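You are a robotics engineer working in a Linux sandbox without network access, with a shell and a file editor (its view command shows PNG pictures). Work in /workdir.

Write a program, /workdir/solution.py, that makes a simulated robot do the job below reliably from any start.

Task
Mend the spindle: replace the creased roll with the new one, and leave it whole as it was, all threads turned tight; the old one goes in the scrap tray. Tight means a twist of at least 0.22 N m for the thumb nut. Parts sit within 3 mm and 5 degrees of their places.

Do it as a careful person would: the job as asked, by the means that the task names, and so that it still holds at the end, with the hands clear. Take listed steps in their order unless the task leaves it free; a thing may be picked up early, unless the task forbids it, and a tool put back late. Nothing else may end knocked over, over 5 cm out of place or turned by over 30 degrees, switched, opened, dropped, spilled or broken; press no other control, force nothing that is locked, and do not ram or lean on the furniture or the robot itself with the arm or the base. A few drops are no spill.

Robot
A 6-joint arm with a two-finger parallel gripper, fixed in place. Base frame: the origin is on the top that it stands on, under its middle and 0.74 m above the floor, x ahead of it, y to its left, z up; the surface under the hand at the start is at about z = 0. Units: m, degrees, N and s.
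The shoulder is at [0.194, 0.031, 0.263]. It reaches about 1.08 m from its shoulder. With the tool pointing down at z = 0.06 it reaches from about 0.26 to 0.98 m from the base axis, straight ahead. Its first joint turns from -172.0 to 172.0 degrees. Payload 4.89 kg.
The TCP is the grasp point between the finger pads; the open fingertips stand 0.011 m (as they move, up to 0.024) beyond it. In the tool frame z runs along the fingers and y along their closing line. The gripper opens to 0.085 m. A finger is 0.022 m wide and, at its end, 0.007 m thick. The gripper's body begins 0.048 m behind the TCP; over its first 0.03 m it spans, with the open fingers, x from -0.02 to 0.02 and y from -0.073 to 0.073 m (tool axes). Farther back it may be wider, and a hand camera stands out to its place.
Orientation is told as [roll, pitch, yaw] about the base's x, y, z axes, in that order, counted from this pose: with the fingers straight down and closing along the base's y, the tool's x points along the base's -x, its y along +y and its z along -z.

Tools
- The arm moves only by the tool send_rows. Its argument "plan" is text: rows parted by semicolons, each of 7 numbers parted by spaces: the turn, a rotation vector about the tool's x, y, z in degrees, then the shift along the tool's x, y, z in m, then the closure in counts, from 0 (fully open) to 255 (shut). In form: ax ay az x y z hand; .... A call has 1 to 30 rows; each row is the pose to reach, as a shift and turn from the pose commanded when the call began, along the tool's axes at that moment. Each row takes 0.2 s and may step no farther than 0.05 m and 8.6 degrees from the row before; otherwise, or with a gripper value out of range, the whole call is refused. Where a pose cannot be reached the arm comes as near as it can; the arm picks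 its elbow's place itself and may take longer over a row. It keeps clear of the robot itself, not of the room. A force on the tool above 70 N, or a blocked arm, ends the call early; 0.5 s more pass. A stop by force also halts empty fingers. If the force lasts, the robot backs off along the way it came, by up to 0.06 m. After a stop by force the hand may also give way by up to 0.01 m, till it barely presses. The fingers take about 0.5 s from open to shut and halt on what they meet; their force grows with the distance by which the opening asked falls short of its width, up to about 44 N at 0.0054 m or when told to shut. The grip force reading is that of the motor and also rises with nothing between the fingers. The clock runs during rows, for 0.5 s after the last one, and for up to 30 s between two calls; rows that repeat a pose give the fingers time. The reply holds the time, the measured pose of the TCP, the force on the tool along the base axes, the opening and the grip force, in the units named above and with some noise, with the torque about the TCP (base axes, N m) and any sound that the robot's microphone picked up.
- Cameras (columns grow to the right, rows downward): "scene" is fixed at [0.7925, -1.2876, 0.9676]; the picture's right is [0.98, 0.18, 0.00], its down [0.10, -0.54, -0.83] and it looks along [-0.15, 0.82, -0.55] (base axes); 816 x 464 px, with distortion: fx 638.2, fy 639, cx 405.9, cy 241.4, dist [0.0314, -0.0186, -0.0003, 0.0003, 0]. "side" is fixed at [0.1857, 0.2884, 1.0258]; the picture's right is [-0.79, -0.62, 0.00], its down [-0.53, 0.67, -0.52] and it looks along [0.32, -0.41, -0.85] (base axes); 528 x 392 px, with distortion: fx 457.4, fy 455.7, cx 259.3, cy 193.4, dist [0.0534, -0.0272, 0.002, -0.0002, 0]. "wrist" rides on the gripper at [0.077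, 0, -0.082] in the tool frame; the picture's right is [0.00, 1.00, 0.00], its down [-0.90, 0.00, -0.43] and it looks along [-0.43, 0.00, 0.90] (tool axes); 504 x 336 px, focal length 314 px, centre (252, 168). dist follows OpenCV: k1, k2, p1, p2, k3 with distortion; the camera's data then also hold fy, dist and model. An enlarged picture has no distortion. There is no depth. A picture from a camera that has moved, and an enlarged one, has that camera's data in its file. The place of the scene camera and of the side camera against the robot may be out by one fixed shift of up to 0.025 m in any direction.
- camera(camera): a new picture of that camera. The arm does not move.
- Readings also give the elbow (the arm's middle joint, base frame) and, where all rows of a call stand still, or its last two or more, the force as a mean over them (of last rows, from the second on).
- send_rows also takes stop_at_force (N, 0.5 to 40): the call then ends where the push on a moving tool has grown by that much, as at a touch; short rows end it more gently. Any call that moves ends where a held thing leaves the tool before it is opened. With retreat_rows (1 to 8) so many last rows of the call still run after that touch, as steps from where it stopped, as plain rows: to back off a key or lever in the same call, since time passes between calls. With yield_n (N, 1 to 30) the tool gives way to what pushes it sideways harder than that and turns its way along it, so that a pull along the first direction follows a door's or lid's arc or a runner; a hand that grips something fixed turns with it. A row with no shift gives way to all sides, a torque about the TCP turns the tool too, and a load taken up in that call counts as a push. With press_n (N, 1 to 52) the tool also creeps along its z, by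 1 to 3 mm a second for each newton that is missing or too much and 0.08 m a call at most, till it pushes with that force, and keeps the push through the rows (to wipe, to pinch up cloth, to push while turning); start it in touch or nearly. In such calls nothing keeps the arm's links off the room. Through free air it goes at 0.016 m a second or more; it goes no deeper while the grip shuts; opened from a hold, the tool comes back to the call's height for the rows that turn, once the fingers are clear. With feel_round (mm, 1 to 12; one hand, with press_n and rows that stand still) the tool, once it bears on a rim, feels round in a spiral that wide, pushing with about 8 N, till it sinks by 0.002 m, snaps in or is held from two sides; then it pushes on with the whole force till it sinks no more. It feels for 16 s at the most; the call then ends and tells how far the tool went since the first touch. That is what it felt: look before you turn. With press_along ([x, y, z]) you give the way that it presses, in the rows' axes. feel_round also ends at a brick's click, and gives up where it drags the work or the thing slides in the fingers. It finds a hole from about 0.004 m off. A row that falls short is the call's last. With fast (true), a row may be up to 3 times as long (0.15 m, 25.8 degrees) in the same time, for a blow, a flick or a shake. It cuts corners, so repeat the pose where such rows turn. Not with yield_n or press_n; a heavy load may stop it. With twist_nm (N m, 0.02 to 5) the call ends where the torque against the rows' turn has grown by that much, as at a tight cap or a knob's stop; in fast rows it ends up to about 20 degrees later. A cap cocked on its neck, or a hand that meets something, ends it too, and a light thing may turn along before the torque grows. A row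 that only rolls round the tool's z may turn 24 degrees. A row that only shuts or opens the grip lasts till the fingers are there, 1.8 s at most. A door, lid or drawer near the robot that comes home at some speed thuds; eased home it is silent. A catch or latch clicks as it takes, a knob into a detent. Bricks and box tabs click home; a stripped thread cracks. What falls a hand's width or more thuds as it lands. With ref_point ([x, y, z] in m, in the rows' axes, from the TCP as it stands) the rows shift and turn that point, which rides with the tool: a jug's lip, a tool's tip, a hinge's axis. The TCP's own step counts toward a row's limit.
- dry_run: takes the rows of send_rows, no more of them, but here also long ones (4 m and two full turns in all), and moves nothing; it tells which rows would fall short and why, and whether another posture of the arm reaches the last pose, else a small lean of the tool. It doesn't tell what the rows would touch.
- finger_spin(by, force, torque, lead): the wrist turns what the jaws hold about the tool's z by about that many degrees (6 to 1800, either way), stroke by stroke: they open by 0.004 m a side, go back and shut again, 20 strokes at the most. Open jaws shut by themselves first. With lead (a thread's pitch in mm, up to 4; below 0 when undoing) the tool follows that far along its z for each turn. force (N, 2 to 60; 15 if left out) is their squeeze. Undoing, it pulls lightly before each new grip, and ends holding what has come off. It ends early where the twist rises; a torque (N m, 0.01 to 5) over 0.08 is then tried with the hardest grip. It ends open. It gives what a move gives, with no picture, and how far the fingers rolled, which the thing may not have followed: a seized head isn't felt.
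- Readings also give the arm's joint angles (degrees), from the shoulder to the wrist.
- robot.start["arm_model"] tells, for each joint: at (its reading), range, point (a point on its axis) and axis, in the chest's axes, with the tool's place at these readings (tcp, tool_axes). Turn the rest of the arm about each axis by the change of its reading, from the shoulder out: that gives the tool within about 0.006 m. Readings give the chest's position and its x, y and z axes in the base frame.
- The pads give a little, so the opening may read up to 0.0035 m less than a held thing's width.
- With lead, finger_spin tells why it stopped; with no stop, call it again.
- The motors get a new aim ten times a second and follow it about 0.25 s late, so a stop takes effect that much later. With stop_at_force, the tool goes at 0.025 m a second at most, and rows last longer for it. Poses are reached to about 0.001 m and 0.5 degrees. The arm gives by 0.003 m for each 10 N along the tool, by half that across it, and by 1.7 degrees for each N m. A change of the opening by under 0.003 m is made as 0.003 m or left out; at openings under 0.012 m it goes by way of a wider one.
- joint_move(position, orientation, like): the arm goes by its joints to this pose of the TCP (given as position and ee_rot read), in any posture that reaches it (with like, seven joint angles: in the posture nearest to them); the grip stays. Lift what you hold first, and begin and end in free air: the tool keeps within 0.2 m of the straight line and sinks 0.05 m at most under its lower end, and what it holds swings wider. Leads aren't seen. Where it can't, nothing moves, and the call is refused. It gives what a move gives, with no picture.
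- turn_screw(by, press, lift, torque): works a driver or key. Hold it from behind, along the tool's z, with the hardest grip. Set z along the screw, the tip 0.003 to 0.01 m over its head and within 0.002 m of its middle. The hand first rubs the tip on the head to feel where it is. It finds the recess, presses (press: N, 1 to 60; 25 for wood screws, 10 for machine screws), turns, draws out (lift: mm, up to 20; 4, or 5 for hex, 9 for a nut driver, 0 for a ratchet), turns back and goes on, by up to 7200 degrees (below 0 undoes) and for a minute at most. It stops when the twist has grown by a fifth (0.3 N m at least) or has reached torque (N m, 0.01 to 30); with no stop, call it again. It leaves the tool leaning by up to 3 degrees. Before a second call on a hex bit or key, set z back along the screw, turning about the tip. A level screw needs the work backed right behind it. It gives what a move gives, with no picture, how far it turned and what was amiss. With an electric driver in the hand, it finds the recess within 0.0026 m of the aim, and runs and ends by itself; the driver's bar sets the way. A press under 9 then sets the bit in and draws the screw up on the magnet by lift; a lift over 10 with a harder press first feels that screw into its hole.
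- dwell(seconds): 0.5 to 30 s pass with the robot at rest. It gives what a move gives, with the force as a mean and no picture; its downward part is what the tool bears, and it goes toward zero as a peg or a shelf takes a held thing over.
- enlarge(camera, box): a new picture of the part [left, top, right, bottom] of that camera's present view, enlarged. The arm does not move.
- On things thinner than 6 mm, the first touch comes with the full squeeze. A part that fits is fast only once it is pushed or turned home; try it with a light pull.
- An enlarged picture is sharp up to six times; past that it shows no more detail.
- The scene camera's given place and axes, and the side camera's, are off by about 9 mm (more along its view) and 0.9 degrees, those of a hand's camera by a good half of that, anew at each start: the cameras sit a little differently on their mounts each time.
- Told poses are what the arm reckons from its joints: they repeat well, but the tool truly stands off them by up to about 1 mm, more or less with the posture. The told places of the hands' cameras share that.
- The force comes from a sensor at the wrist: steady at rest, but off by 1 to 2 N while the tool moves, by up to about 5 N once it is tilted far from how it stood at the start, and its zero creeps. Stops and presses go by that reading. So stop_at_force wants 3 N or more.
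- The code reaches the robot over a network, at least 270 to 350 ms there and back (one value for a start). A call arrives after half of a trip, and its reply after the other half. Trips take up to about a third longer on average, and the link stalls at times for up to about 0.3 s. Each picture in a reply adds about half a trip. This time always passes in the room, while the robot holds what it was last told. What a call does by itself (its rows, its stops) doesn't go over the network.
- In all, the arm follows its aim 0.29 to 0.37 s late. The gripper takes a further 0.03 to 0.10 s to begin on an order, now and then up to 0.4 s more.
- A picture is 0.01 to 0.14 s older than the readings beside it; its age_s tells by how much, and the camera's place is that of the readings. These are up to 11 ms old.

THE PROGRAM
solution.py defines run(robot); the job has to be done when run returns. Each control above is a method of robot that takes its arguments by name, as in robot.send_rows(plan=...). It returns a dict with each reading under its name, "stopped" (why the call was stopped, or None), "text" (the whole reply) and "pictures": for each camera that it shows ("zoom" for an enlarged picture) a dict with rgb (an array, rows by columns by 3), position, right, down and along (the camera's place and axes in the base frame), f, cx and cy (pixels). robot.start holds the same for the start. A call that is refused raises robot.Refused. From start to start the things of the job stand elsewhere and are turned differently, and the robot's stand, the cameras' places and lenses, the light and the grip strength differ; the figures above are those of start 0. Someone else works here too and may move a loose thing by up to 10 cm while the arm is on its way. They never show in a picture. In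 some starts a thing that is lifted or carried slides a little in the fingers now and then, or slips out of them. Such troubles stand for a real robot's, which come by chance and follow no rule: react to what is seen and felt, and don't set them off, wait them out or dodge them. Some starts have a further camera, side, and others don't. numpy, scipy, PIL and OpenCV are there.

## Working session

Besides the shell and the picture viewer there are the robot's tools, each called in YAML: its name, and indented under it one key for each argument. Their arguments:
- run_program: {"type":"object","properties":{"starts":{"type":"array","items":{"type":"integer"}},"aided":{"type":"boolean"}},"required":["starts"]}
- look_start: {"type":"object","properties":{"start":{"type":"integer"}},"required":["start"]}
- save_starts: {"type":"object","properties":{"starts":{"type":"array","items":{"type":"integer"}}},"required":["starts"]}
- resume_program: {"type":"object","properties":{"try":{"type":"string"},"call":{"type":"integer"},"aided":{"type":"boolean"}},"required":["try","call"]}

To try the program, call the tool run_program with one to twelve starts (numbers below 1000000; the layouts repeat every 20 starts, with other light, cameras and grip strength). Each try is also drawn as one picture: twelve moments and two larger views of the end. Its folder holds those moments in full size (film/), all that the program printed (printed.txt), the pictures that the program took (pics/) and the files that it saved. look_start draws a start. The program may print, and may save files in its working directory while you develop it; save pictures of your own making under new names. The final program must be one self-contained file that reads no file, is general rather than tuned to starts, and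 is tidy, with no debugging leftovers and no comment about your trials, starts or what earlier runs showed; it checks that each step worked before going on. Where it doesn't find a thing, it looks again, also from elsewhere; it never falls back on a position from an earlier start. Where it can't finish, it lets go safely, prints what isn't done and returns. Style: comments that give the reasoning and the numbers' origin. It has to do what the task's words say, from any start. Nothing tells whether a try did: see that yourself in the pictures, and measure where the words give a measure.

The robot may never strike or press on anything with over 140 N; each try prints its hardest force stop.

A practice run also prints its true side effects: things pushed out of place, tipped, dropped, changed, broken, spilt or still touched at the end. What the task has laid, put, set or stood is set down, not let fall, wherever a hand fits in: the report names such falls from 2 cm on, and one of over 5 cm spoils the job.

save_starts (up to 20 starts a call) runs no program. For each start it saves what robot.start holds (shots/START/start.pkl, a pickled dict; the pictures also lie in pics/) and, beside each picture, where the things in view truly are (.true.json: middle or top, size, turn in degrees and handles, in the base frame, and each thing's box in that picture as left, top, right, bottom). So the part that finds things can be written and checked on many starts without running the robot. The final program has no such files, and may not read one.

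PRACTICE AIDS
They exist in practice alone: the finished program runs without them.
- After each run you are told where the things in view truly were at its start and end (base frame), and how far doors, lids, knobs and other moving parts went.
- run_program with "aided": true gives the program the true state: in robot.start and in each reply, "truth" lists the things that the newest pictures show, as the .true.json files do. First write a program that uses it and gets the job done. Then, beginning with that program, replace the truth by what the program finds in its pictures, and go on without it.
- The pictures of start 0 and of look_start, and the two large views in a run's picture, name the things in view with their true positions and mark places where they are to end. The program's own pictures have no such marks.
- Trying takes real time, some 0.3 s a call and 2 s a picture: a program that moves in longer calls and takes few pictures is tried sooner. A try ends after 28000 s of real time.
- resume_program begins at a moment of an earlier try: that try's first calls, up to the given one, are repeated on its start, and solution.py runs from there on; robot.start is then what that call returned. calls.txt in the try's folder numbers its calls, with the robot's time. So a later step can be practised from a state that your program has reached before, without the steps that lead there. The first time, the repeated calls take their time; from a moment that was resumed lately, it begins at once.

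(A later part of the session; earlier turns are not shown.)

```bash
cd /workdir; wc dev/*.py; cat dev/a_head.py dev/b_arm.py
```

```text
   105    648   4585 dev/a_head.py
   138    628   5629 dev/b_arm.py
   297   1946  14972 dev/c_see.py
    32     85   1680 dev/cal.py
    19     62    931 dev/cam.py
   462   2432  21878 dev/d_job.py
    19     25    564 dev/e1.py
    11     22    372 dev/e2.py
    46     80   1725 dev/e3.py
    29     46   1105 dev/e4.py
    27     55   1273 dev/e5.py
    23     56   1267 dev/e6.py
    10     29    416 dev/e7.py
    15     35    804 dev/e8.py
  1002   5654  47064 dev/full.py
    50    146   3045 dev/geo.py
    73    298   4174 dev/hook.py
    47    183   2689 dev/lib0.py
    14     40    754 dev/mont.py
    10     33    584 dev/t1.py
     3     19    228 dev/t2.py
    55    311   2661 dev/vis0.py
  2487  12833 118400 total
"""Replace the creased roll on the film spindle.

The stack, from the base up, is: lower flange, roll, upper flange, brake sleeve, thumb nut.
The top three are taken off and parked on bare table, the rolls are exchanged, and the stack is
rebuilt. Loose things may be moved or may shift in the fingers, so each is looked at just before
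it is gripped, while it is held, and after it is let go.

Units: m, degrees, N. A part's "foot" is the middle of its underside.
"""
from collections import namedtuple
from dataclasses import dataclass

import cv2
import numpy as np
from scipy.spatial.transform import Rotation

# ---------------------------------------------------------------------------------------------
# The parts. Radii and heights were measured in calibrated close-up pictures and by touch.
# ---------------------------------------------------------------------------------------------

# An edge that shows in pictures. Where the wall under it faces the camera, the outline is that
# wall's lower edge (`bottom`). `lobes` is the depth of the thumb nut's six waves.
Rim = namedtuple("Rim", "radius top bottom lobes", defaults=(0.0,))

# A ring on a part's face, from above, that has (or must not have) a colour of View.colours.
Band = namedtuple("Band", "inner outer colour wanted")


@dataclass(frozen=True)
class Shape:
    radius: float       # overall
    height: float
    seat: float         # height of its foot in the finished stack
    face: float         # height over the foot of the face by which it is found
    rims: tuple
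    bands: tuple
    width: float        # the gripper's reading when it is held
    grip: tuple         # the TCP from the foot: ahead, to the left, up
    lean: float = 0.0   # of the hand, about the closing line, when it is held upright


# The small parts are held from above, with the fingertips 6 to 8 mm over whatever is under them.
NUT = Shape(0.020, 0.024, seat=0.200, face=0.017, width=0.0385, grip=(0, 0, 0.030),
            rims=(Rim(0.01875, 0.022, 0.011, 0.00125),),
            bands=(Band(0.007, 0.016, "black", True), Band(0.027, 0.034, "black", False)))
SLEEVE = Shape(0.013, 0.024, seat=0.176, face=0.024, width=0.026, grip=(0, 0, 0.030),
               rims=(Rim(0.013, 0.024, 0.024), Rim(0.0065, 0.024, 0.024)),
               bands=(Band(0.008, 0.012, "orange", False), Band(0.015, 0.019, "black", False)))
FLANGE = Shape(0.060, 0.047, seat=0.129, face=0.021, width=0.032, grip=(0, 0, 0.050),
               rims=(Rim(0.0597, 0.021, 0.016), Rim(0.016, 0.047, 0.047),
                     Rim(0.0065, 0.047, 0.047)),
               bands=(Band(0.035, 0.056, "orange", True), Band(0.065, 0.080, "orange", False)))
# A roll is wider than the jaws open, so it is pinched by its 14 mm wall. The rod stands 71 mm
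# over a seated roll, just where an upright hand has its knuckles; leant back by 35 degrees about
# the closing line, the hand passes beside the rod and the pads still lie along the wall.
ROLL = Shape(0.052, 0.120, seat=0.025, face=0.120, width=0.0167, grip=(-0.0065, 0.0435, 0.123),
             lean=35.0,
             rims=(Rim(0.041, 0.120, 0.120), Rim(0.0378, 0.120, 0.120), Rim(0.052, 0.120, 0.120)),
             bands=(Band(0.043, 0.050, "wood", False), Band(0.043, 0.050, "orange", False)))

ROD_TOP = 0.216
ROD_RADIUS = 0.006
PLATE_RADIUS = 0.106     # half the diagonal of the spindle's 0.15 m base plate
TRAY_HALF = 0.085        # outside; it is 0.164 m square inside
TRAY_FLOOR = 0.004
TRAY_RIM = 0.036
LEAFLET_TOP = 0.265      # the tallest thing on the table
PITCH_MM = 1.5           # M10 thread, about six turns long
NUT_START = 0.209        # the nut's foot where it rests on the thread's first turn
TIGHT = 0.22             # N m, from the task

TRAVEL_Z = 0.31          # the fingertips, 0.024 m under the TCP, clear everything
CARRY_Z = ROD_TOP + 0.012    # for the foot of a carried part
UP = np.array([0.0, 0.0, 1.0])


class Unfinished(Exception):
    """The job cannot go on; the message tells why."""


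class Lost(Exception):
    """The held part has left the fingers."""


def turned(yaw, vector):
    """A vector given as (ahead, left, up) of a hand with this yaw, in the base axes."""
    return Rotation.from_euler("z", yaw, degrees=True).apply(np.asarray(vector, float))


def at(place, z):
    return np.array([place[0], place[1], z])


def apart(a, b):
    return float(np.hypot(a[0] - b[0], a[1] - b[1]))


def bearing(place):
    return float(np.degrees(np.arctan2(place[1], place[0])))


def nearest_angle(angle, to):
    return to + (angle - to + 180.0) % 360.0 - 180.0


# ---------------------------------------------------------------------------------------------
# The arm
# ---------------------------------------------------------------------------------------------

FULL_OPEN = 0.085


def tool_axes(angles):
    """The tool's axes (columns) for [roll, pitch, yaw]."""
    return Rotation.from_euler("xyz", angles, degrees=True).as_matrix() @ np.diag([-1.0, 1, -1])


def hand_axes(yaw, lean):
    """The tool's axes when it points `lean` degrees from straight down, toward `yaw`."""
    return tool_axes([0.0, -lean, yaw])


def fingertip(opening):
    """How far the fingertips stand beyond the TCP (found by touching the table)."""
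    return float(np.interp(opening, [0.014, 0.026, 0.039, 0.055, 0.085],
                           [0.0244, 0.0237, 0.0225, 0.020, 0.011]))


class Arm:
    """Moves in the base frame on top of the robot's tool-relative rows."""

    def __init__(self, robot):
        self.robot = robot
        self.state = robot.start
        self.closure = 0
        self.held_width = None     # while a part is held, every move checks that it still is

    @property
    def position(self):
        return np.array(self.state["position"], float)

    @property
    def angles(self):
        """[roll, pitch, yaw], the yaw unwound as the last joint really stands."""
        roll, pitch, yaw = self.state["ee_rot"]
        joints = self.state["joint angles"]
        return np.array([roll, pitch, nearest_angle(yaw, joints[0] - joints[-1])])

    @property
    def axes(self):
        return tool_axes(self.state["ee_rot"])

    @property
    def opening(self):
        return self.state["opening"]

    def note(self, reply):
        """Keeps a reply's readings; tells whether the call was stopped early."""
        self.state = reply
        if self.held_width is not None and (self.opening < 0.5 * self.held_width
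                                            or "left the tool" in reply["text"]):
            self.held_width = None
            raise Lost
        return bool(reply["stopped"])

    def plan(self, poses):
        """Rows for poses given as (position, tool axes)."""
        here, axes = self.position, self.axes
        rows = []
        for position, goal in poses:
            turn = Rotation.from_matrix(axes.T @ goal).as_rotvec(degrees=True)
            shift = axes.T @ (position - here)
            rows.append(" ".join(f"{v:.5f}" for v in (*turn, *shift)) + f" {self.closure}")
        return "; ".join(rows)

    def send(self, poses, **options):
        return self.note(self.robot.send_rows(plan=self.plan(poses), **options))

    def stand(self, rows=2, **options):
        return self.send([(self.position, self.axes)] * rows, **options)

    def move(self, position, yaw=None, lean=None):
        """A straight move through free air, eased in and out."""
        goal = np.array([0.0, self.angles[1] if lean is None else -lean,
                         self.angles[2] if yaw is None else yaw])
        # A leg of 0.6 m and 120 degrees fits the 30 rows of one call.
        legs = int(max(np.linalg.norm(position - self.position) / 0.6,
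                       np.linalg.norm(goal - self.angles) / 120)) + 1
        for left in range(legs, 0, -1):
            way, turn = (position - self.position) / left, (goal - self.angles) / left
            # The easing's middle steps are pi/2 times the mean: under 0.04 m and 7.9 degrees.
            count = int(max(np.linalg.norm(way) / 0.025, np.linalg.norm(turn) / 5)) + 2
            shares = 0.5 - 0.5 * np.cos(np.pi * np.arange(1, count + 1) / count)
            if self.send([(self.position + s * way, tool_axes(self.angles + s * turn))
                          for s in shares]):
                raise Unfinished(f"the arm was stopped on its way ({self.state['stopped']})")

    def settle(self, position, yaw, lean):
        """Moves, then trims: one move alone ends up to 1 mm and 0.5 degrees off."""
        for _ in range(4):
            self.move(position, yaw, lean)
            if (np.linalg.norm(position - self.position) < 0.0004
                    and np.abs(self.angles - [0, -lean, yaw]).max() < 0.35):
                break

    def travel(self, position, yaw, lean=0.0, over=TRAVEL_Z):
        """Up to the height `over`, across, and down to the position."""
        if self.position[2] < over - 0.003:
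            self.move(at(self.position, over))
        across = at(position, max(over, position[2]))
        self.move(across, yaw, lean)
        if position[2] < across[2] - 0.001:
            self.move(position, yaw, lean)

    def feel(self, z, force, step=0.002):
        """Straight up or down to the height z; True if a touch of `force` ended it sooner.

        A stop takes effect 0.3 s late, so steps of 2 mm (10 mm/s) keep a touch near 10 N.
        """
        while True:
            rise = z - self.position[2]
            count = int(abs(rise) / step) + 1
            poses = [(self.position + UP * rise * (k + 1) / count, self.axes)
                     for k in range(min(count, 30))]
            if self.send(poses, stop_at_force=force):
                return True
            if count <= 30:
                return False

    def open(self, width=FULL_OPEN):
        self.held_width = None
        self.closure = int(round(255 * (1 - min(width, FULL_OPEN) / FULL_OPEN)))
        self.stand()

    def shut(self):
        self.closure = 255
        self.stand(3)

    def reaches(self, position, yaw, lean):
        reply = self.robot.dry_run(plan=self.plan([(position, hand_axes(yaw, lean))]))
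        return "every row is in reach" in reply["text"]
```

```bash
cd /workdir; cat dev/c_see.py
```

```text
# ---------------------------------------------------------------------------------------------
# Pictures
# ---------------------------------------------------------------------------------------------

def tints(rgb):
    """log(R/G), log(G/B) and log G: a colour cast or a shadow only shifts these."""
    log = np.log(rgb + 4.0)
    return log[..., 0] - log[..., 1], log[..., 1] - log[..., 2], log[..., 1]


def wood_colour(picture):
    """The table's colour, which fills most of a picture and serves as its white balance."""
    rgb = cv2.blur(picture["rgb"].astype(np.float32), (5, 5))[::3, ::3].reshape(-1, 3)
    red, yellow, light = tints(rgb)
    fair = (light > np.log(60)) & (rgb[:, 0] < 250)
    wood = fair & (red > 0.03) & (red < 0.32) & (yellow > 0.05) & (yellow < 0.38)
    for _ in range(4):
        if not wood.any():
            return np.median(rgb, axis=0)
        colour = np.median(rgb[wood], axis=0)
        middle = np.median(red[wood]), np.median(yellow[wood])
        wood = fair & (np.hypot(red - middle[0], yellow - middle[1]) < 0.05)
    return colour


class View:
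    """A picture with its camera. `mount` corrects the told camera: a shift and a turn (rad)."""

    def __init__(self, picture, wood=None, mount=(0,) * 6):
        self.picture = picture
        self.rgb = picture["rgb"].astype(np.float32)
        self.seen = np.ones(self.rgb.shape[:2], np.float32)
        told = np.column_stack([picture["right"], picture["down"], picture["along"]])
        self.told = Rotation.from_matrix(told).as_matrix()
        self.remount(np.asarray(mount, float))
        self.colours = self.classify(wood_colour(picture) if wood is None else wood)

    def remount(self, mount):
        self.eye = np.asarray(self.picture["position"]) + self.told @ mount[:3]
        self.axes = self.told @ Rotation.from_rotvec(mount[3:]).as_matrix()

    def classify(self, wood):
        """Colour masks. Against the wood, the flanges are redder by 0.45 and yellower by 0.6,
        the tray is less so by 0.15 and 0.18, and the nut has a third of its brightness."""
        rgb = cv2.GaussianBlur(self.rgb, (0, 0), 1.0)
        red, yellow, light = (a - b for a, b in zip(tints(rgb), tints(wood)))
        glare = rgb[..., 0] > 246      # overexposed wood loses its red first
        masks = {
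            "orange": (red > 0.2) & (yellow > 0.27) & (light > -1.0),
            "black": (light < -0.7) & (red + yellow < -0.05),
            "grey": (red + yellow < -0.17) & (light > -1.0) & ~glare,
            "wood": ((np.abs(red) < 0.06) & (np.abs(yellow) < 0.08) & (light > -0.7)
                     | glare & (yellow < 0.1)),
        }
        return {name: mask.astype(np.float32) for name, mask in masks.items()}

    def project(self, points):
        """Pixel indices of points in the base frame."""
        local = (np.asarray(points, float) - self.eye) @ self.axes
        depth = np.maximum(local[..., 2], 1e-4)
        x, y = local[..., 0] / depth, local[..., 1] / depth
        if "dist" in self.picture:
            k1, k2, p1, p2, k3 = self.picture["dist"]
            x, y = np.clip(x, -1.2, 1.2), np.clip(y, -1.2, 1.2)    # keep the polynomial tame
            r2 = x * x + y * y
            gain = 1 + r2 * (k1 + r2 * (k2 + r2 * k3))
            x, y = (x * gain + 2 * p1 * x * y + p2 * (r2 + 2 * x * x),
                    y * gain + 2 * p2 * x * y + p1 * (r2 + 2 * y * y))
        f = self.picture["f"]
        return np.stack([self.picture["cx"] - 0.5 + f * x,
                         self.picture["cy"] - 0.5 + self.picture.get("fy", f) * y], axis=-1)

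    def pixel_size(self, point):
        return float(np.linalg.norm(point - self.eye)) / self.picture["f"]

    def hide(self, points):
        """Marks what lies behind the convex body with these corners as not seen."""
        pixels = np.clip(self.project(points), -2e4, 2e4).astype(np.int32)
        cv2.fillConvexPoly(self.seen, cv2.convexHull(pixels), 0.0)

    def hide_fingers(self, arm):
        tip, inside = fingertip(arm.opening), arm.opening / 2
        # Sections of a finger: distance from its tip, half its width, its thickness.
        sections = ((-0.001, 0.012, 0.010), (0.015, 0.013, 0.018), (0.060, 0.022, 0.050))
        for side in (-1, 1):
            corners = np.array([(x, side * y, tip - back) for back, half, thick in sections
                                for x in (-half, half) for y in (inside - 0.0005, inside + thick)])
            self.hide(arm.position + corners @ arm.axes.T)


def sample(image, pixels):
    pixels = np.clip(pixels, -9, 9999).astype(np.float32)
    return cv2.remap(image, pixels[..., 0], pixels[..., 1], cv2.INTER_LINEAR)


def level_grid(middle, half, cell):
    """Points of a level square; rows run along y, columns along x."""
    steps = np.arange(-int(half / cell), int(half / cell) + 1) * cell
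    x, y = np.meshgrid(middle[0] + steps, middle[1] + steps)
    return np.dstack([x, y, np.full_like(x, middle[2])])


def mean_over(kernel, image, seen):
    """The mean of the seen part of an image under a kernel, and how much of it is seen."""
    kernel = (kernel / np.abs(kernel).sum()).astype(np.float32)
    share = cv2.filter2D(seen, -1, np.abs(kernel), borderType=cv2.BORDER_CONSTANT)
    total = cv2.filter2D(image * seen, -1, kernel, borderType=cv2.BORDER_CONSTANT)
    return total / np.maximum(share, 0.05), share


def peaks(score, grid, least):
    """(score, place) of the local maxima over `least`, best first."""
    tops = (score >= cv2.dilate(score, np.ones((15, 15), np.uint8))) & (score > least)
    found = [(float(score[i, j]), grid[i, j]) for i, j in zip(*np.nonzero(tops))]
    return sorted(found, key=lambda peak: -peak[0])[:12]


def spot(view, shape, foot, half, least=0.3):
    """Where an upright part may stand within `half` of a foot position: (score, foot), best first.

    The picture is redrawn as the part's face would look from straight above. The score is the
    share of the face's rims that have an edge along them, times the share of right colours.
    """
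    middle = foot + UP * shape.face
    cell = max(view.pixel_size(middle), shape.radius / 40, half / 350)
    grid = level_grid(middle, half + shape.radius + 0.02, cell)
    pixels = view.project(grid)
    seen = cv2.erode((sample(view.seen, pixels) > 0.99).astype(np.float32), np.ones((3, 3)))
    local = level_grid(np.zeros(3), shape.radius + 0.022, cell)
    radius, angle = np.hypot(local[..., 0], local[..., 1]), np.arctan2(local[..., 1], local[..., 0])

    score = np.ones_like(seen)
    for band in shape.bands:
        ring = (radius >= band.inner - cell / 4) & (radius <= band.outer + cell / 4)
        share, visible = mean_over(ring, sample(view.colours[band.colour], pixels), seen)
        score *= (share if band.wanted else 1 - share) * (visible > 0.55)

    rims = [rim.radius for rim in shape.rims if rim.top == shape.face]
    if rims:
        blur = 0.6 * cell / view.pixel_size(middle)
        flat = sample(cv2.GaussianBlur(view.rgb, (0, 0), blur), pixels)
        gx, gy = (cv2.Sobel(flat, -1, dx, 1 - dx) / 8 for dx in (1, 0))
        # Doubled edge angles ignore which side is brighter; 3 grey levels a cell are grain.
        strength = (gx * gx + gy * gy).sum(axis=2) + 3 * 3.0 ** 2
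        rings = sum(np.exp(-((radius - r) / cell) ** 2) / r for r in rims)
        along = 0
        for field, wave in (((gx * gx - gy * gy).sum(axis=2), np.cos(2 * angle)),
                            ((2 * gx * gy).sum(axis=2), np.sin(2 * angle))):
            along = along + (2 / np.pi) * mean_over(rings * wave, field / strength, seen)[0]
        score *= np.clip(along, 0, 1)
    return [(value, place - UP * shape.face) for value, place in peaks(score, grid, least)
            if np.abs(place - middle).max() <= half]


def spot_tray(view, place, half, least=0.5):
    """Where the tray may be: (score, middle, yaw), best first. It is a grey square on wood."""
    cell = 0.004
    grid = level_grid(at(place, TRAY_RIM / 2), half + 0.16, cell)
    pixels = view.project(grid)
    seen = (sample(view.seen, pixels) > 0.99).astype(np.float32)
    grey, wood = (sample(view.colours[name], pixels) for name in ("grey", "wood"))
    local = level_grid(np.zeros(3), 0.17, cell)
    yaws = np.arange(0.0, 90.0, 6.0)
    scores = []
    for yaw in yaws:
        out = np.maximum(np.abs(local @ turned(yaw, [1, 0, 0])),
                         np.abs(local @ turned(yaw, [0, 1, 0])))
        # Only the outer part of the floor counts: a roll may stand in the middle.
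        inside, visible = mean_over((out < TRAY_HALF) & (out > 0.045), grey, seen)
        around, _ = mean_over((out > TRAY_HALF) & (out < TRAY_HALF + 0.03), wood, seen)
        scores.append(inside * around * (visible > 0.5))
    best = np.max(scores, axis=0)
    turn = np.dstack([grid[..., :2], yaws[np.argmax(scores, axis=0)]])
    return [(value, at(found, TRAY_FLOOR), found[2]) for value, found in peaks(best, turn, least)
            if apart(found, place) <= half]


@dataclass
class Body:
    """A part's pose: its foot, and its axes as columns."""
    shape: Shape
    foot: np.ndarray
    axes: np.ndarray

    def shifted(self, change, frame):
        """After a shift and a turn (rad) about its face's middle, both along `frame`."""
        axes = Rotation.from_rotvec(frame @ change[3:]).as_matrix() @ self.axes
        face = self.foot + self.shape.face * self.axes[:, 2] + frame @ change[:3]
        return Body(self.shape, face - self.shape.face * axes[:, 2], axes)

    def outline(self, eye):
        """Points of its rims as seen from `eye`, and the rims' directions, in its own axes."""
        angle = np.linspace(0, 2 * np.pi, 90, endpoint=False)
        eye = self.axes.T @ (eye - self.foot)
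        points, directions = [], []
        for rim in self.shape.rims:
            radius = rim.radius + rim.lobes * np.cos(6 * angle)
            ring = np.column_stack([radius * np.cos(angle), radius * np.sin(angle),
                                    np.full_like(angle, rim.top)])
            along = np.roll(ring, -1, axis=0) - np.roll(ring, 1, axis=0)
            ring[((eye - ring) * np.cross(along, UP)).sum(axis=1) > 0, 2] = rim.bottom
            points.append(ring)
            directions.append(along)
        return np.vstack(points), np.vstack(directions)

    def place(self, points):
        return self.foot + points @ self.axes.T


def upright(shape, foot, spin=0.0):
    return Body(shape, np.array(foot, float),
                Rotation.from_euler("z", spin, degrees=True).as_matrix())


def find_edges(view, image, body, reach):
    """For each rim point, the strongest edge within `reach` (m) across the rim.

    Returns the points that have one, the edges' pixels and normals, and the count of points seen.
    """
    points, directions = body.outline(view.eye)
    pixels = view.project(body.place(points))
    along = view.project(body.place(points + 0.01 * directions)) - pixels
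    normals = along[:, ::-1] * [1, -1] / np.linalg.norm(along, axis=1, keepdims=True)
    span = max(1.5, reach / view.pixel_size(body.foot + UP * body.shape.face))
    steps = np.arange(-span - 1, span + 1.01, 0.5)
    lines = pixels[:, None] + normals[:, None] * steps[:, None]
    profiles = np.atleast_3d(sample(image, lines))
    slope = np.linalg.norm(profiles[:, 2:] - profiles[:, :-2], axis=2)
    best = slope[:, 1:-1].argmax(axis=1) + 1
    before, peak, after = (slope[np.arange(len(best)), best + k] for k in (-1, 0, 1))
    offset = steps[best + 1] + 0.25 * (before - after) / np.minimum(before + after - 2 * peak, -1e-6)
    seen = sample(view.seen, lines).min(axis=1) > 0.99
    good = seen & (peak >= before) & (peak >= after) & (peak > 3)
    return points[good], (pixels + normals * offset[:, None])[good], normals[good], seen.sum()


Fit = namedtuple("Fit", "bodies mount support")
LEVEL = np.array([0.02, 0.02, 0, 0, 0, 0.3])    # slack of a part that stands at a known height


def fit(views, bodies, slack, reaches, frame=np.eye(3), mount=None, colour=None):
    """Moves the bodies until their rims lie on the pictures' edges.

    `slack` is how far each may plausibly shift and turn along `frame` (0 holds it). With `mount`,
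    the camera's mounting is fitted too. With `colour`, only that mask's edges count. `support`
    is the share of the seen rim points that end within 0.35 mm or 0.7 px of an edge.
    """
    images = [cv2.GaussianBlur(255 * view.colours[colour] if colour else view.rgb, (0, 0),
                               float(np.clip(view.picture["f"] / 600, 0.8, 1.6))) for view in views]
    mount_slack = np.repeat([0.01, 0.015], 3) * (mount is not None)
    slack = np.concatenate([mount_slack, np.tile(slack, len(bodies))])
    values = np.zeros_like(slack)
    if mount is not None:
        values[:6] = mount
    free = np.flatnonzero(slack)

    def posed(values):
        if mount is not None:
            for view in views:
                view.remount(values[:6])
        return [body.shifted(change, frame)
                for body, change in zip(bodies, values[6:].reshape(-1, 6))]

    def misses(values):
        moved = posed(values)
        return np.concatenate([
            ((view.project(moved[k].place(points)) - pixels) * normals).sum(axis=1) / unit
            for view, k, unit, points, pixels, normals, _ in edges])

    for reach in reaches:
        edges = []
        for k, body in enumerate(posed(values)):
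            for view, image in zip(views, images):
                unit = max(0.7, 0.00035 / view.pixel_size(body.foot + UP * body.shape.face))
                edges.append((view, k, unit, *find_edges(view, image, body, reach)))
        for _ in range(3):     # Gauss-Newton, with Cauchy weights against hidden and false edges
            miss = misses(values)
            weight = 1 / (1 + (miss / max(0.6, reach / 0.002)) ** 2)
            slopes = np.column_stack([(misses(values + 1e-3 * slack * axis) - miss) / 1e-3
                                      for axis in np.eye(len(slack))[free]])
            step = np.linalg.solve(slopes.T @ (weight[:, None] * slopes) + np.eye(len(free)),
                                   -slopes.T @ (weight * miss) - values[free] / slack[free])
            values[free] += step * slack[free]
    support = (np.abs(misses(values)) < 1).sum() / max(30, sum(edge[-1] for edge in edges))
    return Fit(posed(values), values[:6], float(support))


def measure(view, shape, foot, slack=LEVEL):
    """The exact pose of an upright part that was spotted at `foot`, and its support."""
    spins = (0, 20, 40) if shape is NUT else (0,)     # its lobes repeat every 60 degrees
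    slack = slack * [1, 1, 1, 1, 1, shape is NUT]
    reaches = (0.0015, 0.001, 0.001) if shape is ROLL else (0.003, 0.002, 0.001, 0.001)
    best = max((fit([view], [upright(shape, foot, spin)], slack, reaches) for spin in spins),
               key=lambda result: result.support)
    return best.bodies[0], best.support
```

```bash
cd /workdir; cat dev/d_job.py
```

```text
# ---------------------------------------------------------------------------------------------
# The job
# ---------------------------------------------------------------------------------------------

# Balls (x, y, z, radius in the tool's axes) that wrap the hand above its fingers: knuckles, body,
# wrist and camera.
HAND = np.array([(0, 0.05, -0.055, 0.027), (0, -0.05, -0.055, 0.027), (0, 0, -0.09, 0.05),
                 (0, 0, -0.15, 0.075), (0, 0, -0.22, 0.06),
                 (0.085, 0.02, -0.095, 0.032), (0.085, -0.02, -0.095, 0.032)])
GAP = 0.009          # between each pad and a part that the fingers come down around
TRIES = 5            # for each step that can be tried again
MAP_HALF, MAP_CELL = 0.75, 0.01


@dataclass
class Thing:
    name: str
    shape: Shape
    foot: np.ndarray = None     # where it was last seen or put
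    twist: float = 0.0          # how far the hand has turned it since the start


class Job:
    def __init__(self, robot):
        self.robot = robot
        self.arm = Arm(robot)
        self.mount = np.zeros(6)    # the wrist camera's mounting error
        self.wood = None            # the table's colour in that camera
        self.axis = None            # of the spindle, on the table
        self.tray = None
        self.tray_yaw = 0.0
        self.bare = None            # maps: distance to anything that is not bare table,
        self.room = None            # and to anything that is not one of the job's things
        self.nut = Thing("thumb nut", NUT)
        self.sleeve = Thing("brake sleeve", SLEEVE)
        self.flange = Thing("upper flange", FLANGE)
        self.old = Thing("creased roll", ROLL)
        self.new = Thing("new roll", ROLL)
        self.things = [self.nut, self.sleeve, self.flange, self.old, self.new]
        self.held = None
        self.hold = None            # the held part's pose in the tool's axes

    # --- looking ---

    def look(self, box=None):
        """A picture of the wrist camera, or an enlarged part of its view."""
        if box is None:
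            picture = self.robot.camera(camera="wrist")["pictures"]["wrist"]
        else:
            picture = self.robot.enlarge(camera="wrist", box=box)["pictures"]["zoom"]
        view = View(picture, self.wood, self.mount)
        view.hide_fingers(self.arm)
        return view

    def close_up(self, view, shape, foot):
        """The part of a fresh view that shows a part, enlarged if that gains anything."""
        middle = foot + UP * shape.face
        half = (shape.radius + 0.014) / view.pixel_size(middle)
        size = np.array(view.rgb.shape[1::-1])
        if 3 * half > size[1]:
            return view
        middle = np.clip(view.project(middle), half, size - half)
        return self.look([int(v) for v in (*(middle - half), *(middle + half))])

    def look_down_on(self, place, z):
        """A view from the height z with the place near the picture's middle, over the fingers."""
        yaw = bearing(place)
        back = min(0.25 * z - 0.04, apart(place, (0, 0)) - 0.33)
        position = at(place, z) - turned(yaw, [back, 0, 0])
        position[:2] *= min(1.0, 0.8 / apart(position, (0, 0)))     # stay well within reach
        self.arm.travel(position, yaw)
        return self.look()

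    def find_spindle(self):
        """Finds the upper flange roughly, then exactly. Returns the views taken."""
        for place in self.spindle_guesses():
            view = self.look_down_on(place, 0.42)
            found = spot(view, FLANGE, at(place, FLANGE.seat), 0.09, least=0.15)
            if found:
                self.wood = wood_colour(view.picture)
                views = self.calibrate(found[0][1])
                if views:
                    return [view] + views
        raise Unfinished("the spindle was not found")

    def spindle_guesses(self):
        """Places to try: from the fixed cameras, then from a sweep with the wrist camera."""
        anywhere = at((0, 0), FLANGE.seat), 0.95, 0.2
        for name, picture in self.robot.start["pictures"].items():
            for _, place in spot(View(picture), FLANGE, *anywhere)[:2]:
                yield place
        ahead = bearing(self.arm.position)
        for turn in (0, 35, -35, 70, -70):
            if abs(ahead + turn) <= 90:
                self.arm.travel(turned(ahead + turn, [0.4, 0, 0.48]), ahead + turn, over=0.42)
                scene = self.robot.camera(camera="scene")["pictures"]["scene"]
                for view in (self.look(), View(scene)):
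                    for _, place in spot(view, FLANGE, *anywhere)[:2]:
                        yield place

    def calibrate(self, place):
        """Fits the spindle's axis and the wrist camera's mounting together.

        The told camera is some 5 mm off, and the bores leave 0.5 mm. Seen from three sides and
        two heights, flange and nut fit one place only with the right mounting.
        """
        views = []
        for turn, ahead, left, z in ((-100, -0.05, 0.06, 0.36), (-100, 0, 0, 0.27),
                                     (100, -0.05, -0.06, 0.36), (100, 0, 0, 0.27),
                                     (0, 0.025, 0, 0.27), (0, 0, 0, 0.27)):
            yaw = bearing(place) + turn
            self.arm.travel(at(place, z) + turned(yaw, [ahead, left, 0]), yaw, over=0.27)
            views.append(self.look())
        rough = fit(views, [upright(FLANGE, at(place, FLANGE.seat))], LEVEL * [1, 1, 0, 0, 0, 0],
                    (0.02, 0.012, 0.006, 0.003), mount=np.zeros(6), colour="orange")
        flange = rough.bodies[0]
        nut, _ = measure(views[-1], NUT, at(flange.foot, NUT.seat))
        exact = fit(views, [flange, nut], LEVEL, (0.002, 0.001, 0.001), mount=rough.mount)
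        if exact.support < 0.4:
            return None
        self.mount = exact.mount
        self.axis = at(exact.bodies[1].foot, 0.0)     # the nut is true to the rod; the rest has play
        for thing in (self.nut, self.sleeve, self.flange, self.old):
            thing.foot = at(self.axis, thing.shape.seat)
        return views

    def survey(self, views):
        """Looks over the table for the new roll, the tray and bare places."""
        for view in views:
            view.remount(self.mount)
        stands = ((0.36, -25), (0.62, -22), (0.66, 8), (0.45, 30), (0.72, 30), (0.72, -50), (0.4, -60))
        for count, (reach, turn) in enumerate(stands, 1):
            yaw = bearing(self.axis) + turn
            self.arm.travel(turned(yaw, [reach, 0, 0.42]), yaw)
            views.append(self.look())
            if count >= 3:
                rolls = [found for view in views for found in self.sightings(view, self.new)]
                trays = [found for view in views for found in self.tray_sightings(view, self.axis, 0.65)]
                if rolls and trays:
                    break
        else:
            raise Unfinished(f"the {'scrap tray' if rolls else 'new roll'} was not found")
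        self.new.foot = max(rolls, key=lambda found: found[0])[1]
        _, self.tray, self.tray_yaw = max(trays, key=lambda found: found[0])
        self.map_table(views)

    def map_table(self, views):
        """A spot is bare if any view shows wood there. What is neither bare nor one of the job's
        things (leaflet, robot stand, floor) is taken to be as tall as the leaflet."""
        grid = level_grid(self.axis, MAP_HALF, MAP_CELL)
        bare = np.zeros(grid.shape[:2], bool)
        for view in views:
            bare |= sample(view.colours["wood"] * view.seen, view.project(grid)) > 0.6
        known = bare.copy()
        for place, radius, _ in self.obstacles():
            known |= np.linalg.norm(grid[..., :2] - place[:2], axis=2) < radius + 0.04

        def distances(free):
            free = cv2.medianBlur(free.astype(np.uint8), 3)
            return cv2.distanceTransform(free, cv2.DIST_L2, 5) * MAP_CELL
        self.bare, self.room = distances(bare), distances(known)

    def on_map(self, chart, points):
        cells = (points[None, :, :2] - self.axis[:2]) / MAP_CELL + (len(chart) - 1) / 2
        return sample(chart, cells)[0]

    def obstacles(self, but=None):
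        """(place, radius, top) of upright cylinders around the job's things."""
        found = [(self.axis, PLATE_RADIUS, 0.012), (self.axis, FLANGE.radius, 0.06),
                 (self.axis, ROD_RADIUS, ROD_TOP), (self.tray, 1.35 * TRAY_HALF, TRAY_RIM)]
        return found + [(thing.foot, thing.shape.radius, thing.foot[2] + thing.shape.height)
                        for thing in self.things if thing is not but and thing is not self.held]

    def on_spindle(self, thing):
        return apart(thing.foot, self.axis) < 0.035

    def in_tray(self, place, margin=0.0):
        local = turned(-self.tray_yaw, place - self.tray)
        return np.abs(local[:2]).max() < TRAY_HALF - margin

    def sightings(self, view, thing, half=0.6):
        """Where a view shows the thing standing on the table, without its look-alikes: the lower
        flange for the upper one, and each roll for the other."""
        middle = self.axis if thing.foot is None else thing.foot
        twins = [other.foot for other in self.things
                 if other is not thing and other.shape is thing.shape and other.foot is not None]
        return [(score, foot) for score, foot in spot(view, thing.shape, at(middle, 0.0), half)
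                if apart(foot, self.axis) > 0.06 + thing.shape.radius
                and all(apart(foot, twin) > 0.08 for twin in twins)]

    @staticmethod
    def tray_sightings(view, place, half):
        """The robot's own stand is a grey square too, so nothing near the base counts."""
        return [found for found in spot_tray(view, place, half) if apart(found[1], (0, 0)) > 0.35]

    def search(self, place):
        """Views of a place, then of the table round it, as long as they are asked for."""
        yield self.look_down_on(place, TRAVEL_Z)
        for turn in (90, 270, 180, 0):
            yield self.look_down_on(place + turned(bearing(place) + turn, [0.16, 0, 0]), 0.36)

    def find(self, thing):
        """Looks for a thing on the table, starting where it last was."""
        for count, view in enumerate(self.search(thing.foot)):
            found = self.sightings(view, thing, 0.35 if count else 0.16)
            if found:
                thing.foot = found[0][1]
                return
        raise Unfinished(f"the {thing.name} was not found standing on the table")

    def find_tray(self):
        for view in self.search(self.tray):
            found = self.tray_sightings(view, self.tray, 0.2)
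            if found:
                _, self.tray, self.tray_yaw = found[0]
                return
        raise Unfinished("the scrap tray was not found")

    def sight(self, thing):
        """Measures a thing under the hand; None if it is not where it was expected."""
        view = self.look()
        found = spot(view, thing.shape, thing.foot, 0.012, least=0.2)
        if not found:
            return None
        foot = found[0][1]
        body, support = measure(self.close_up(view, thing.shape, foot), thing.shape, foot)
        return body if support > 0.35 else None

    # --- handling ---

    def best_yaw(self, thing, foot, wanted):
        """The yaw nearest to `wanted` at which the hand, gripping a part that stands at `foot`,
        has 4 cm of air all round, or as much as can be had, and is within reach."""
        shape = thing.shape
        finger = shape.width / 2 + GAP + 0.004
        balls = np.vstack([HAND] + [(0, side * y, z, radius) for side in (-1, 1) for y, z, radius
                                    in ((finger, 0.012, 0.012), (finger + 0.006, -0.015, 0.017))])

        def crowding(yaw):
            middles = foot + turned(yaw, shape.grip) + balls[:, :3] @ hand_axes(yaw, shape.lean).T
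            sides = [(self.on_map(self.room, middles), LEAFLET_TOP)]
            sides += [(np.linalg.norm(middles[:, :2] - place[:2], axis=1) - radius, top)
                      for place, radius, top in self.obstacles(but=thing)]
            gaps = np.array([np.maximum(side, middles[:, 2] - top) for side, top in sides])
            return (np.maximum(0, 1 - (gaps - balls[:, 3]) / 0.04) ** 3).sum()

        wanted = nearest_angle(wanted, bearing(foot))
        yaws = [yaw for yaw in wanted + np.arange(-300, 301, 10) if abs(yaw - bearing(foot)) < 140]
        for yaw in sorted(yaws, key=lambda yaw: crowding(yaw) + 0.002 * abs(yaw - wanted)):
            grip = foot + turned(yaw, shape.grip)
            if all(self.arm.reaches(at(grip, z), yaw, shape.lean)
                   for z in (grip[2], CARRY_Z + shape.grip[2])):
                return float(yaw)
        raise Unfinished(f"a place of the {thing.name} is out of reach")

    def pick(self, thing):
        """Grips a thing, and measures how it sits in the fingers."""
        shape, arm = thing.shape, self.arm
        for _ in range(TRIES):
            if not self.on_spindle(thing):
                self.find(thing)
            yaw = self.best_yaw(thing, thing.foot, bearing(self.axis) + thing.twist)
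            arm.open(shape.width + 2 * GAP)
            over = thing.foot + turned(yaw, shape.grip) + UP * 0.06
            if self.on_spindle(thing):
                over[2] = max(over[2], ROD_TOP + 0.05)
            arm.travel(at(over, max(over[2], 0.2)), yaw, shape.lean)
            if not arm.feel(over[2], 5, step=0.005):
                body = self.sight(thing)
                if body is not None and self.grip(thing, body, yaw):
                    return
            arm.move(at(arm.position, TRAVEL_Z))
        raise Unfinished(f"the {thing.name} could not be gripped")

    def grip(self, thing, body, yaw):
        shape, arm = thing.shape, self.arm
        thing.foot = body.foot
        goal = body.foot + turned(yaw, shape.grip)
        arm.settle(at(goal, arm.position[2]), yaw, shape.lean)
        if arm.feel(goal[2], 4, step=0.004):
            return False
        arm.settle(goal, yaw, shape.lean)
        arm.shut()
        if abs(arm.opening - shape.width) > 0.003:
            arm.open(shape.width + 2 * GAP)
            return False
        self.take_hold(thing, body)
        return True

    def take_hold(self, thing, body):
        arm = self.arm
        self.held, arm.held_width = thing, thing.shape.width
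        thing.twist -= arm.angles[2]
        foot = arm.axes.T @ (body.foot - arm.position)
        foot[1] = thing.shape.grip[1] * -1      # the pads have centred it along the closing line
        self.hold = Body(thing.shape, foot, arm.axes.T @ body.axes)

    def held_body(self):
        return Body(self.hold.shape, self.arm.position + self.arm.axes @ self.hold.foot,
                    self.arm.axes @ self.hold.axes)

    def check_hold(self):
        """Measures the held part again, as it may have slid or swung between the pads."""
        arm, body = self.arm, self.held_body()
        view = self.close_up(self.look(), body.shape, body.foot)
        slack = np.array([0.005, 0.0005, 0.005, 0, 0.05, 0.3 * (body.shape is NUT)])
        result = fit([view], [body], slack, (0.003, 0.002, 0.001, 0.001), frame=arm.axes)
        body = result.bodies[0]
        if result.support > 0.3 and body.shape is not ROLL:
            self.hold = Body(body.shape, arm.axes.T @ (body.foot - arm.position), arm.axes.T @ body.axes)
        return result

    def pose_for(self, foot, yaw):
        """(position, yaw, lean) of the hand that has the held part upright at `foot`."""
        x, _, z = self.hold.axes[:, 2]
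        lean = float(np.degrees(np.arctan2(-x, -z)))
        return foot - hand_axes(yaw, lean) @ self.hold.foot, yaw, lean

    def carry(self, place, yaw):
        """Lifts the held part until it clears the rod, and brings it over a place."""
        arm = self.arm
        top = arm.position[2] + CARRY_Z - self.held_body().foot[2]
        if self.on_spindle(self.held) and arm.feel(top, 20, step=0.005):
            raise Unfinished(f"the {self.held.name} sticks on the rod")
        arm.move(at(arm.position, top))
        arm.move(*self.pose_for(at(place, CARRY_Z), yaw))
        self.check_hold()
        arm.settle(*self.pose_for(at(place, CARRY_Z), yaw))

    def lower(self, z, force):
        """Lowers the held part toward a foot height; returns the height at which it touched."""
        arm = self.arm
        over = arm.position[2] - self.held_body().foot[2]
        near = z + 0.012
        if arm.position[2] - over < near or not arm.feel(near + over, force, step=0.005):
            arm.feel(z - 0.006 + over, force)
        return self.held_body().foot[2]

    def let_go(self, z):
        """Opens the fingers round the part, which stands at the height z, and rises clear."""
        thing, arm = self.held, self.arm
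        thing.foot = at(self.held_body().foot, z)
        thing.twist += arm.angles[2]
        self.held = None
        arm.open(thing.shape.width + 2 * GAP)
        clear = arm.position[2] + 0.06
        arm.feel(max(clear, ROD_TOP + 0.05) if self.on_spindle(thing) else clear, 8, step=0.005)

    def parking_place(self, thing):
        """A bare place near the spindle, with room for the hand and for the other parts."""
        places = level_grid(self.axis, 0.45, MAP_CELL).reshape(-1, 3)
        gap = self.on_map(self.bare, places)
        for place, radius, _ in self.obstacles(but=thing):
            gap = np.minimum(gap, np.linalg.norm(places[:, :2] - place[:2], axis=1) - radius)
        gap -= thing.shape.radius
        reach = np.linalg.norm(places, axis=1)
        merit = (np.minimum(gap, 0.1) + 0.5 * np.minimum(self.on_map(self.room, places), 0.2)
                 - 0.2 * np.linalg.norm(places - self.axis, axis=1))
        merit[(reach < 0.36) | (reach > 0.78) | (gap < 0.03)] = -np.inf
        if not np.isfinite(merit.max()):
            raise Unfinished(f"there is no bare place for the {thing.name}")
        return places[merit.argmax()]

    def park(self, thing):
        place = self.parking_place(thing)
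        self.carry(place, self.best_yaw(thing, place, bearing(self.axis)))
        if self.lower(0.0, 4) > 0.008:
            raise Unfinished(f"something is in the way of the {thing.name}")
        self.let_go(0.0)

    def scrap(self, thing):
        self.carry(self.tray, self.best_yaw(thing, self.tray, bearing(self.tray)))
        if self.lower(TRAY_FLOOR, 5) > 0.014:
            raise Unfinished(f"something is in the way of the {thing.name}")
        self.let_go(TRAY_FLOOR)

    def thread(self, thing, seat):
        """Lowers the held part over the rod, down to the height `seat`."""
        yaw = self.best_yaw(thing, at(self.axis, seat), -thing.twist)
        self.carry(self.axis, yaw)
        z = CARRY_Z
        if thing.shape is not ROLL:
            z = self.lower(max(seat, 0.192), 5)
        if z < 0.19 or thing.shape is ROLL:
            z = self.lower(seat, 8)
        if z > seat + 0.003:
            raise Unfinished(f"the {thing.name} stopped at {z:.4f}")

    def stack(self, thing):
        self.thread(thing, thing.shape.seat)
        self.let_go(thing.shape.seat)

    # --- the nut ---

    def unscrew(self, thing):
        """Turns the nut off its thread and keeps hold of it."""
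        arm = self.arm
        self.pick(self.nut)
        self.held, arm.held_width = None, None
        for _ in range(6):
            arm.note(self.robot.finger_spin(by=-1080, force=40, lead=-PITCH_MM))
            if abs(arm.opening - NUT.width) < 0.003:
                break
        else:
            raise Unfinished("the thumb nut did not come off")
        self.take_hold(self.nut, upright(NUT, arm.position - UP * NUT.grip[2]))

    def screw_on(self, thing):
        arm = self.arm
        self.thread(thing, NUT_START)
        self.held, arm.held_width = None, None
        thing.foot = at(self.axis, NUT.seat)
        for _ in range(5):
            if arm.note(self.robot.finger_spin(by=1080, force=20, lead=PITCH_MM, torque=0.4)):
                break
        arm.open(NUT.width + 2 * GAP)
        arm.feel(ROD_TOP + 0.055, 8, step=0.005)

    def recover(self, thing):
        """After a part has left the fingers: rises clear and sees where it has come to rest."""
        arm = self.arm
        thing.foot = at(self.held_body().foot, 0.0)
        thing.twist += arm.angles[2]
        self.held = None
        arm.open(thing.shape.width + 2 * GAP)
        if arm.position[2] < TRAVEL_Z:
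            arm.feel(TRAVEL_Z, 10, step=0.005)
        if self.on_spindle(thing):
            arm.travel(at(self.axis, TRAVEL_Z), bearing(self.axis))
            thing.foot = at(self.axis, NUT_START if thing is self.nut else thing.shape.seat)
            if self.sight(thing) is not None:
                return
            thing.foot = at(self.axis, 0.0)
        self.find(thing)

    def bring(self, thing, take, put, arrived):
        for _ in range(TRIES):
            try:
                take(thing)
                put(thing)
            except Lost:
                self.recover(thing)
            if arrived(thing):
                return
        raise Unfinished(f"the {thing.name} could not be brought to its place")

    def mend(self):
        self.survey(self.find_spindle())
        off = lambda thing: not self.on_spindle(thing)
        self.bring(self.nut, self.unscrew, self.park, off)
        for thing in (self.sleeve, self.flange):
            self.bring(thing, self.pick, self.park, off)
        self.find_tray()
        self.bring(self.old, self.pick, self.scrap, lambda thing: self.in_tray(thing.foot))
        for thing in (self.new, self.flange, self.sleeve):
            self.bring(thing, self.pick, self.stack, self.on_spindle)
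        self.bring(self.nut, self.pick, self.screw_on, self.on_spindle)
        self.arm.travel(at(self.axis, 0.38), bearing(self.axis))


def run(robot):
    Job(robot).mend()
```

```bash
cd /workdir; cat dev/hook.py dev/mk.sh dev/L; ls runs | tail -30
```

```text
# ---- practice-only logging ----
import traceback
_run=run
class Spy:
    def __init__(s,robot):
        s._r=robot; s.start=robot.start; s.Refused=robot.Refused; s.truth={}; s.n=0; s.job=None; s.log=open("log.txt","w"); s.prev={}; s.rel=None; s.last=robot.start
        s.keep(robot.start)
    def keep(s,r):
        for t in r.get("truth") or []: s.truth[t["name"]]=t
        s.now={t["name"] for t in r.get("truth") or []}
    def say(s,*a): print(f"[{s.n}]",*a,file=s.log,flush=True)
    def __getattr__(s,name):
        def call(**kw):
            r=getattr(s._r,name)(**kw); s.n+=1; s.keep(r)
            if "position" in r:
                s.last=r
                opts={k:v for k,v in kw.items() if k!="plan"}
                known=("clock","position","ee_rot","ft_","opening","gripper_force","joint","elbow","chest","mean force","stopped")
                extra=[l for l in r["text"].split("\n") if not l.startswith(known)]
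                s.say("  .",name,opts or "","t",r["clock"],r["position"],r["ee_rot"],"F",r["ft_force"],"T",r["ft_torque"],"op",r["opening"],("STOP "+r["stopped"][:90]) if r["stopped"] else "",extra or "")
                if any("heard" in l for l in extra): s.say("HEARD",extra)
                if r["stopped"] and "as much as was asked" not in r["stopped"]: s.say("STOP",r["stopped"][:150])
            j=s.job
            for k in s.now:
                t=s.truth[k]; c=np.array(t.get("centre",t.get("top")))
                if j and j.held is not None and j.held.name==k:
                    if "position" in r:
                        rel=np.r_[tool_axes(r["ee_rot"]).T@(c-r["position"])*1e3,t["tilt"]]
                        if s.rel is not None and s.rel[0]==k and np.abs(rel-s.rel[1]).max()>1.9: s.say("SLID",k,np.round(s.rel[1],1),"->",np.round(rel,1),"z",c[2])
                        s.rel=(k,rel)
                    s.prev.pop(k,None)
                else:
                    if s.rel is not None and s.rel[0]==k: s.rel=None
                    if k in s.prev and np.linalg.norm(c-s.prev[k])>0.0045: s.say("MOVED",k,s.prev[k],"->",c,"tilt",t.get("tilt"),"hand",s.last["position"]); s.prev[k]=c
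                    s.prev.setdefault(k,c)
            return r
        return call
def run(robot):
    spy=Spy(robot)
    def tf(name):
        t=spy.truth.get(name)
        return None if t is None else np.array(t.get("centre",t.get("top")))
    def err(name,foot,h):
        c=tf(name)
        return "" if c is None else f"err {np.round((foot+UP*h/2-c)*1e3,1)} tilt {spy.truth[name].get('tilt')} yaw {spy.truth[name].get('yaw')}"
    def wrap(name,after=None):
        f=getattr(Job,name,None)
        if f is None: return
        def g(self,*a,**k):
            spy.job=self
            if after is None: spy.say(name,*[getattr(x,"name","") for x in a])
            try: out=f(self,*a,**k)
            except Exception as e:
                spy.say("EXC in",name,repr(e)); raise
            if after: spy.say(name,after(self,out,*a))
            return out
        setattr(Job,name,g)
    def hold(j,o,*a):
        b=j.held_body() if j.held else None
        if b is None: return "none"
        h=j.hold; x,_,z=h.axes[:,2]
        return f"hold {np.round(h.foot*1e3,1)} lean {np.degrees(np.arctan2(-x,-z)):.1f} sup {getattr(o,'support',o)} "+err(j.held.name,b.foot+(b.axes[:,2]-UP)*b.shape.height/2,b.shape.height)
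    for n in ("pick","park","scrap","stack","unscrew","screw_on","find","find_tray","tighten","recover","check_stack","stand_up"): wrap(n)
    wrap("calibrate",lambda j,o,*a:f"{np.round(j.mount*1e3,1)} {j.axis} "+(err('thumb nut',j.nut.foot,0.024) if o else 'FAILED'))
    wrap("survey",lambda j,o,*a:f"tray {np.round(j.tray,3)} {j.tray_yaw} true {tf('film scrap')} roll "+err('new roll',j.new.foot,0.12))
    wrap("sight",lambda j,o,t,*a:t.name+" "+("NONE" if o is None else err(t.name,o.foot,t.shape.height)))
    wrap("check_hold",hold)
    wrap("lower",lambda j,o,*a:f"{a} -> {o:.4f} "+hold(j,None))
    wrap("best_yaw",lambda j,o,t,f,w,*a:f"{t.name} {np.round(f,3)} wanted {w:.0f} -> {o:.0f}")
    try: _run(spy)
    except Exception: spy.say(traceback.format_exc()); print(traceback.format_exc()[-600:])
cd /workdir; cat dev/a_head.py dev/b_arm.py dev/c_see.py dev/d_job.py > dev/full.py
if [ "$1" = clean ]; then cp dev/full.py solution.py; else cat dev/full.py dev/hook.py $1 > solution.py; fi
python3 -m py_compile solution.py
#!/bin/sh
# L run : the summary lines of a run's log
grep -v '^\[[0-9]*\]   \.' /workdir/runs/$1/log.txt | grep '^\[' | cut -c1-190
002_start0
003_start0
004_start0
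005_start0
006_start0
007_start0
008_start0
009_start0
010_start20
010_start22
010_start25
010_start29
010_start32
010_start34
010_start36
010_start38
011_start1
012_start1
012_start2
012_start5
012_start9
```

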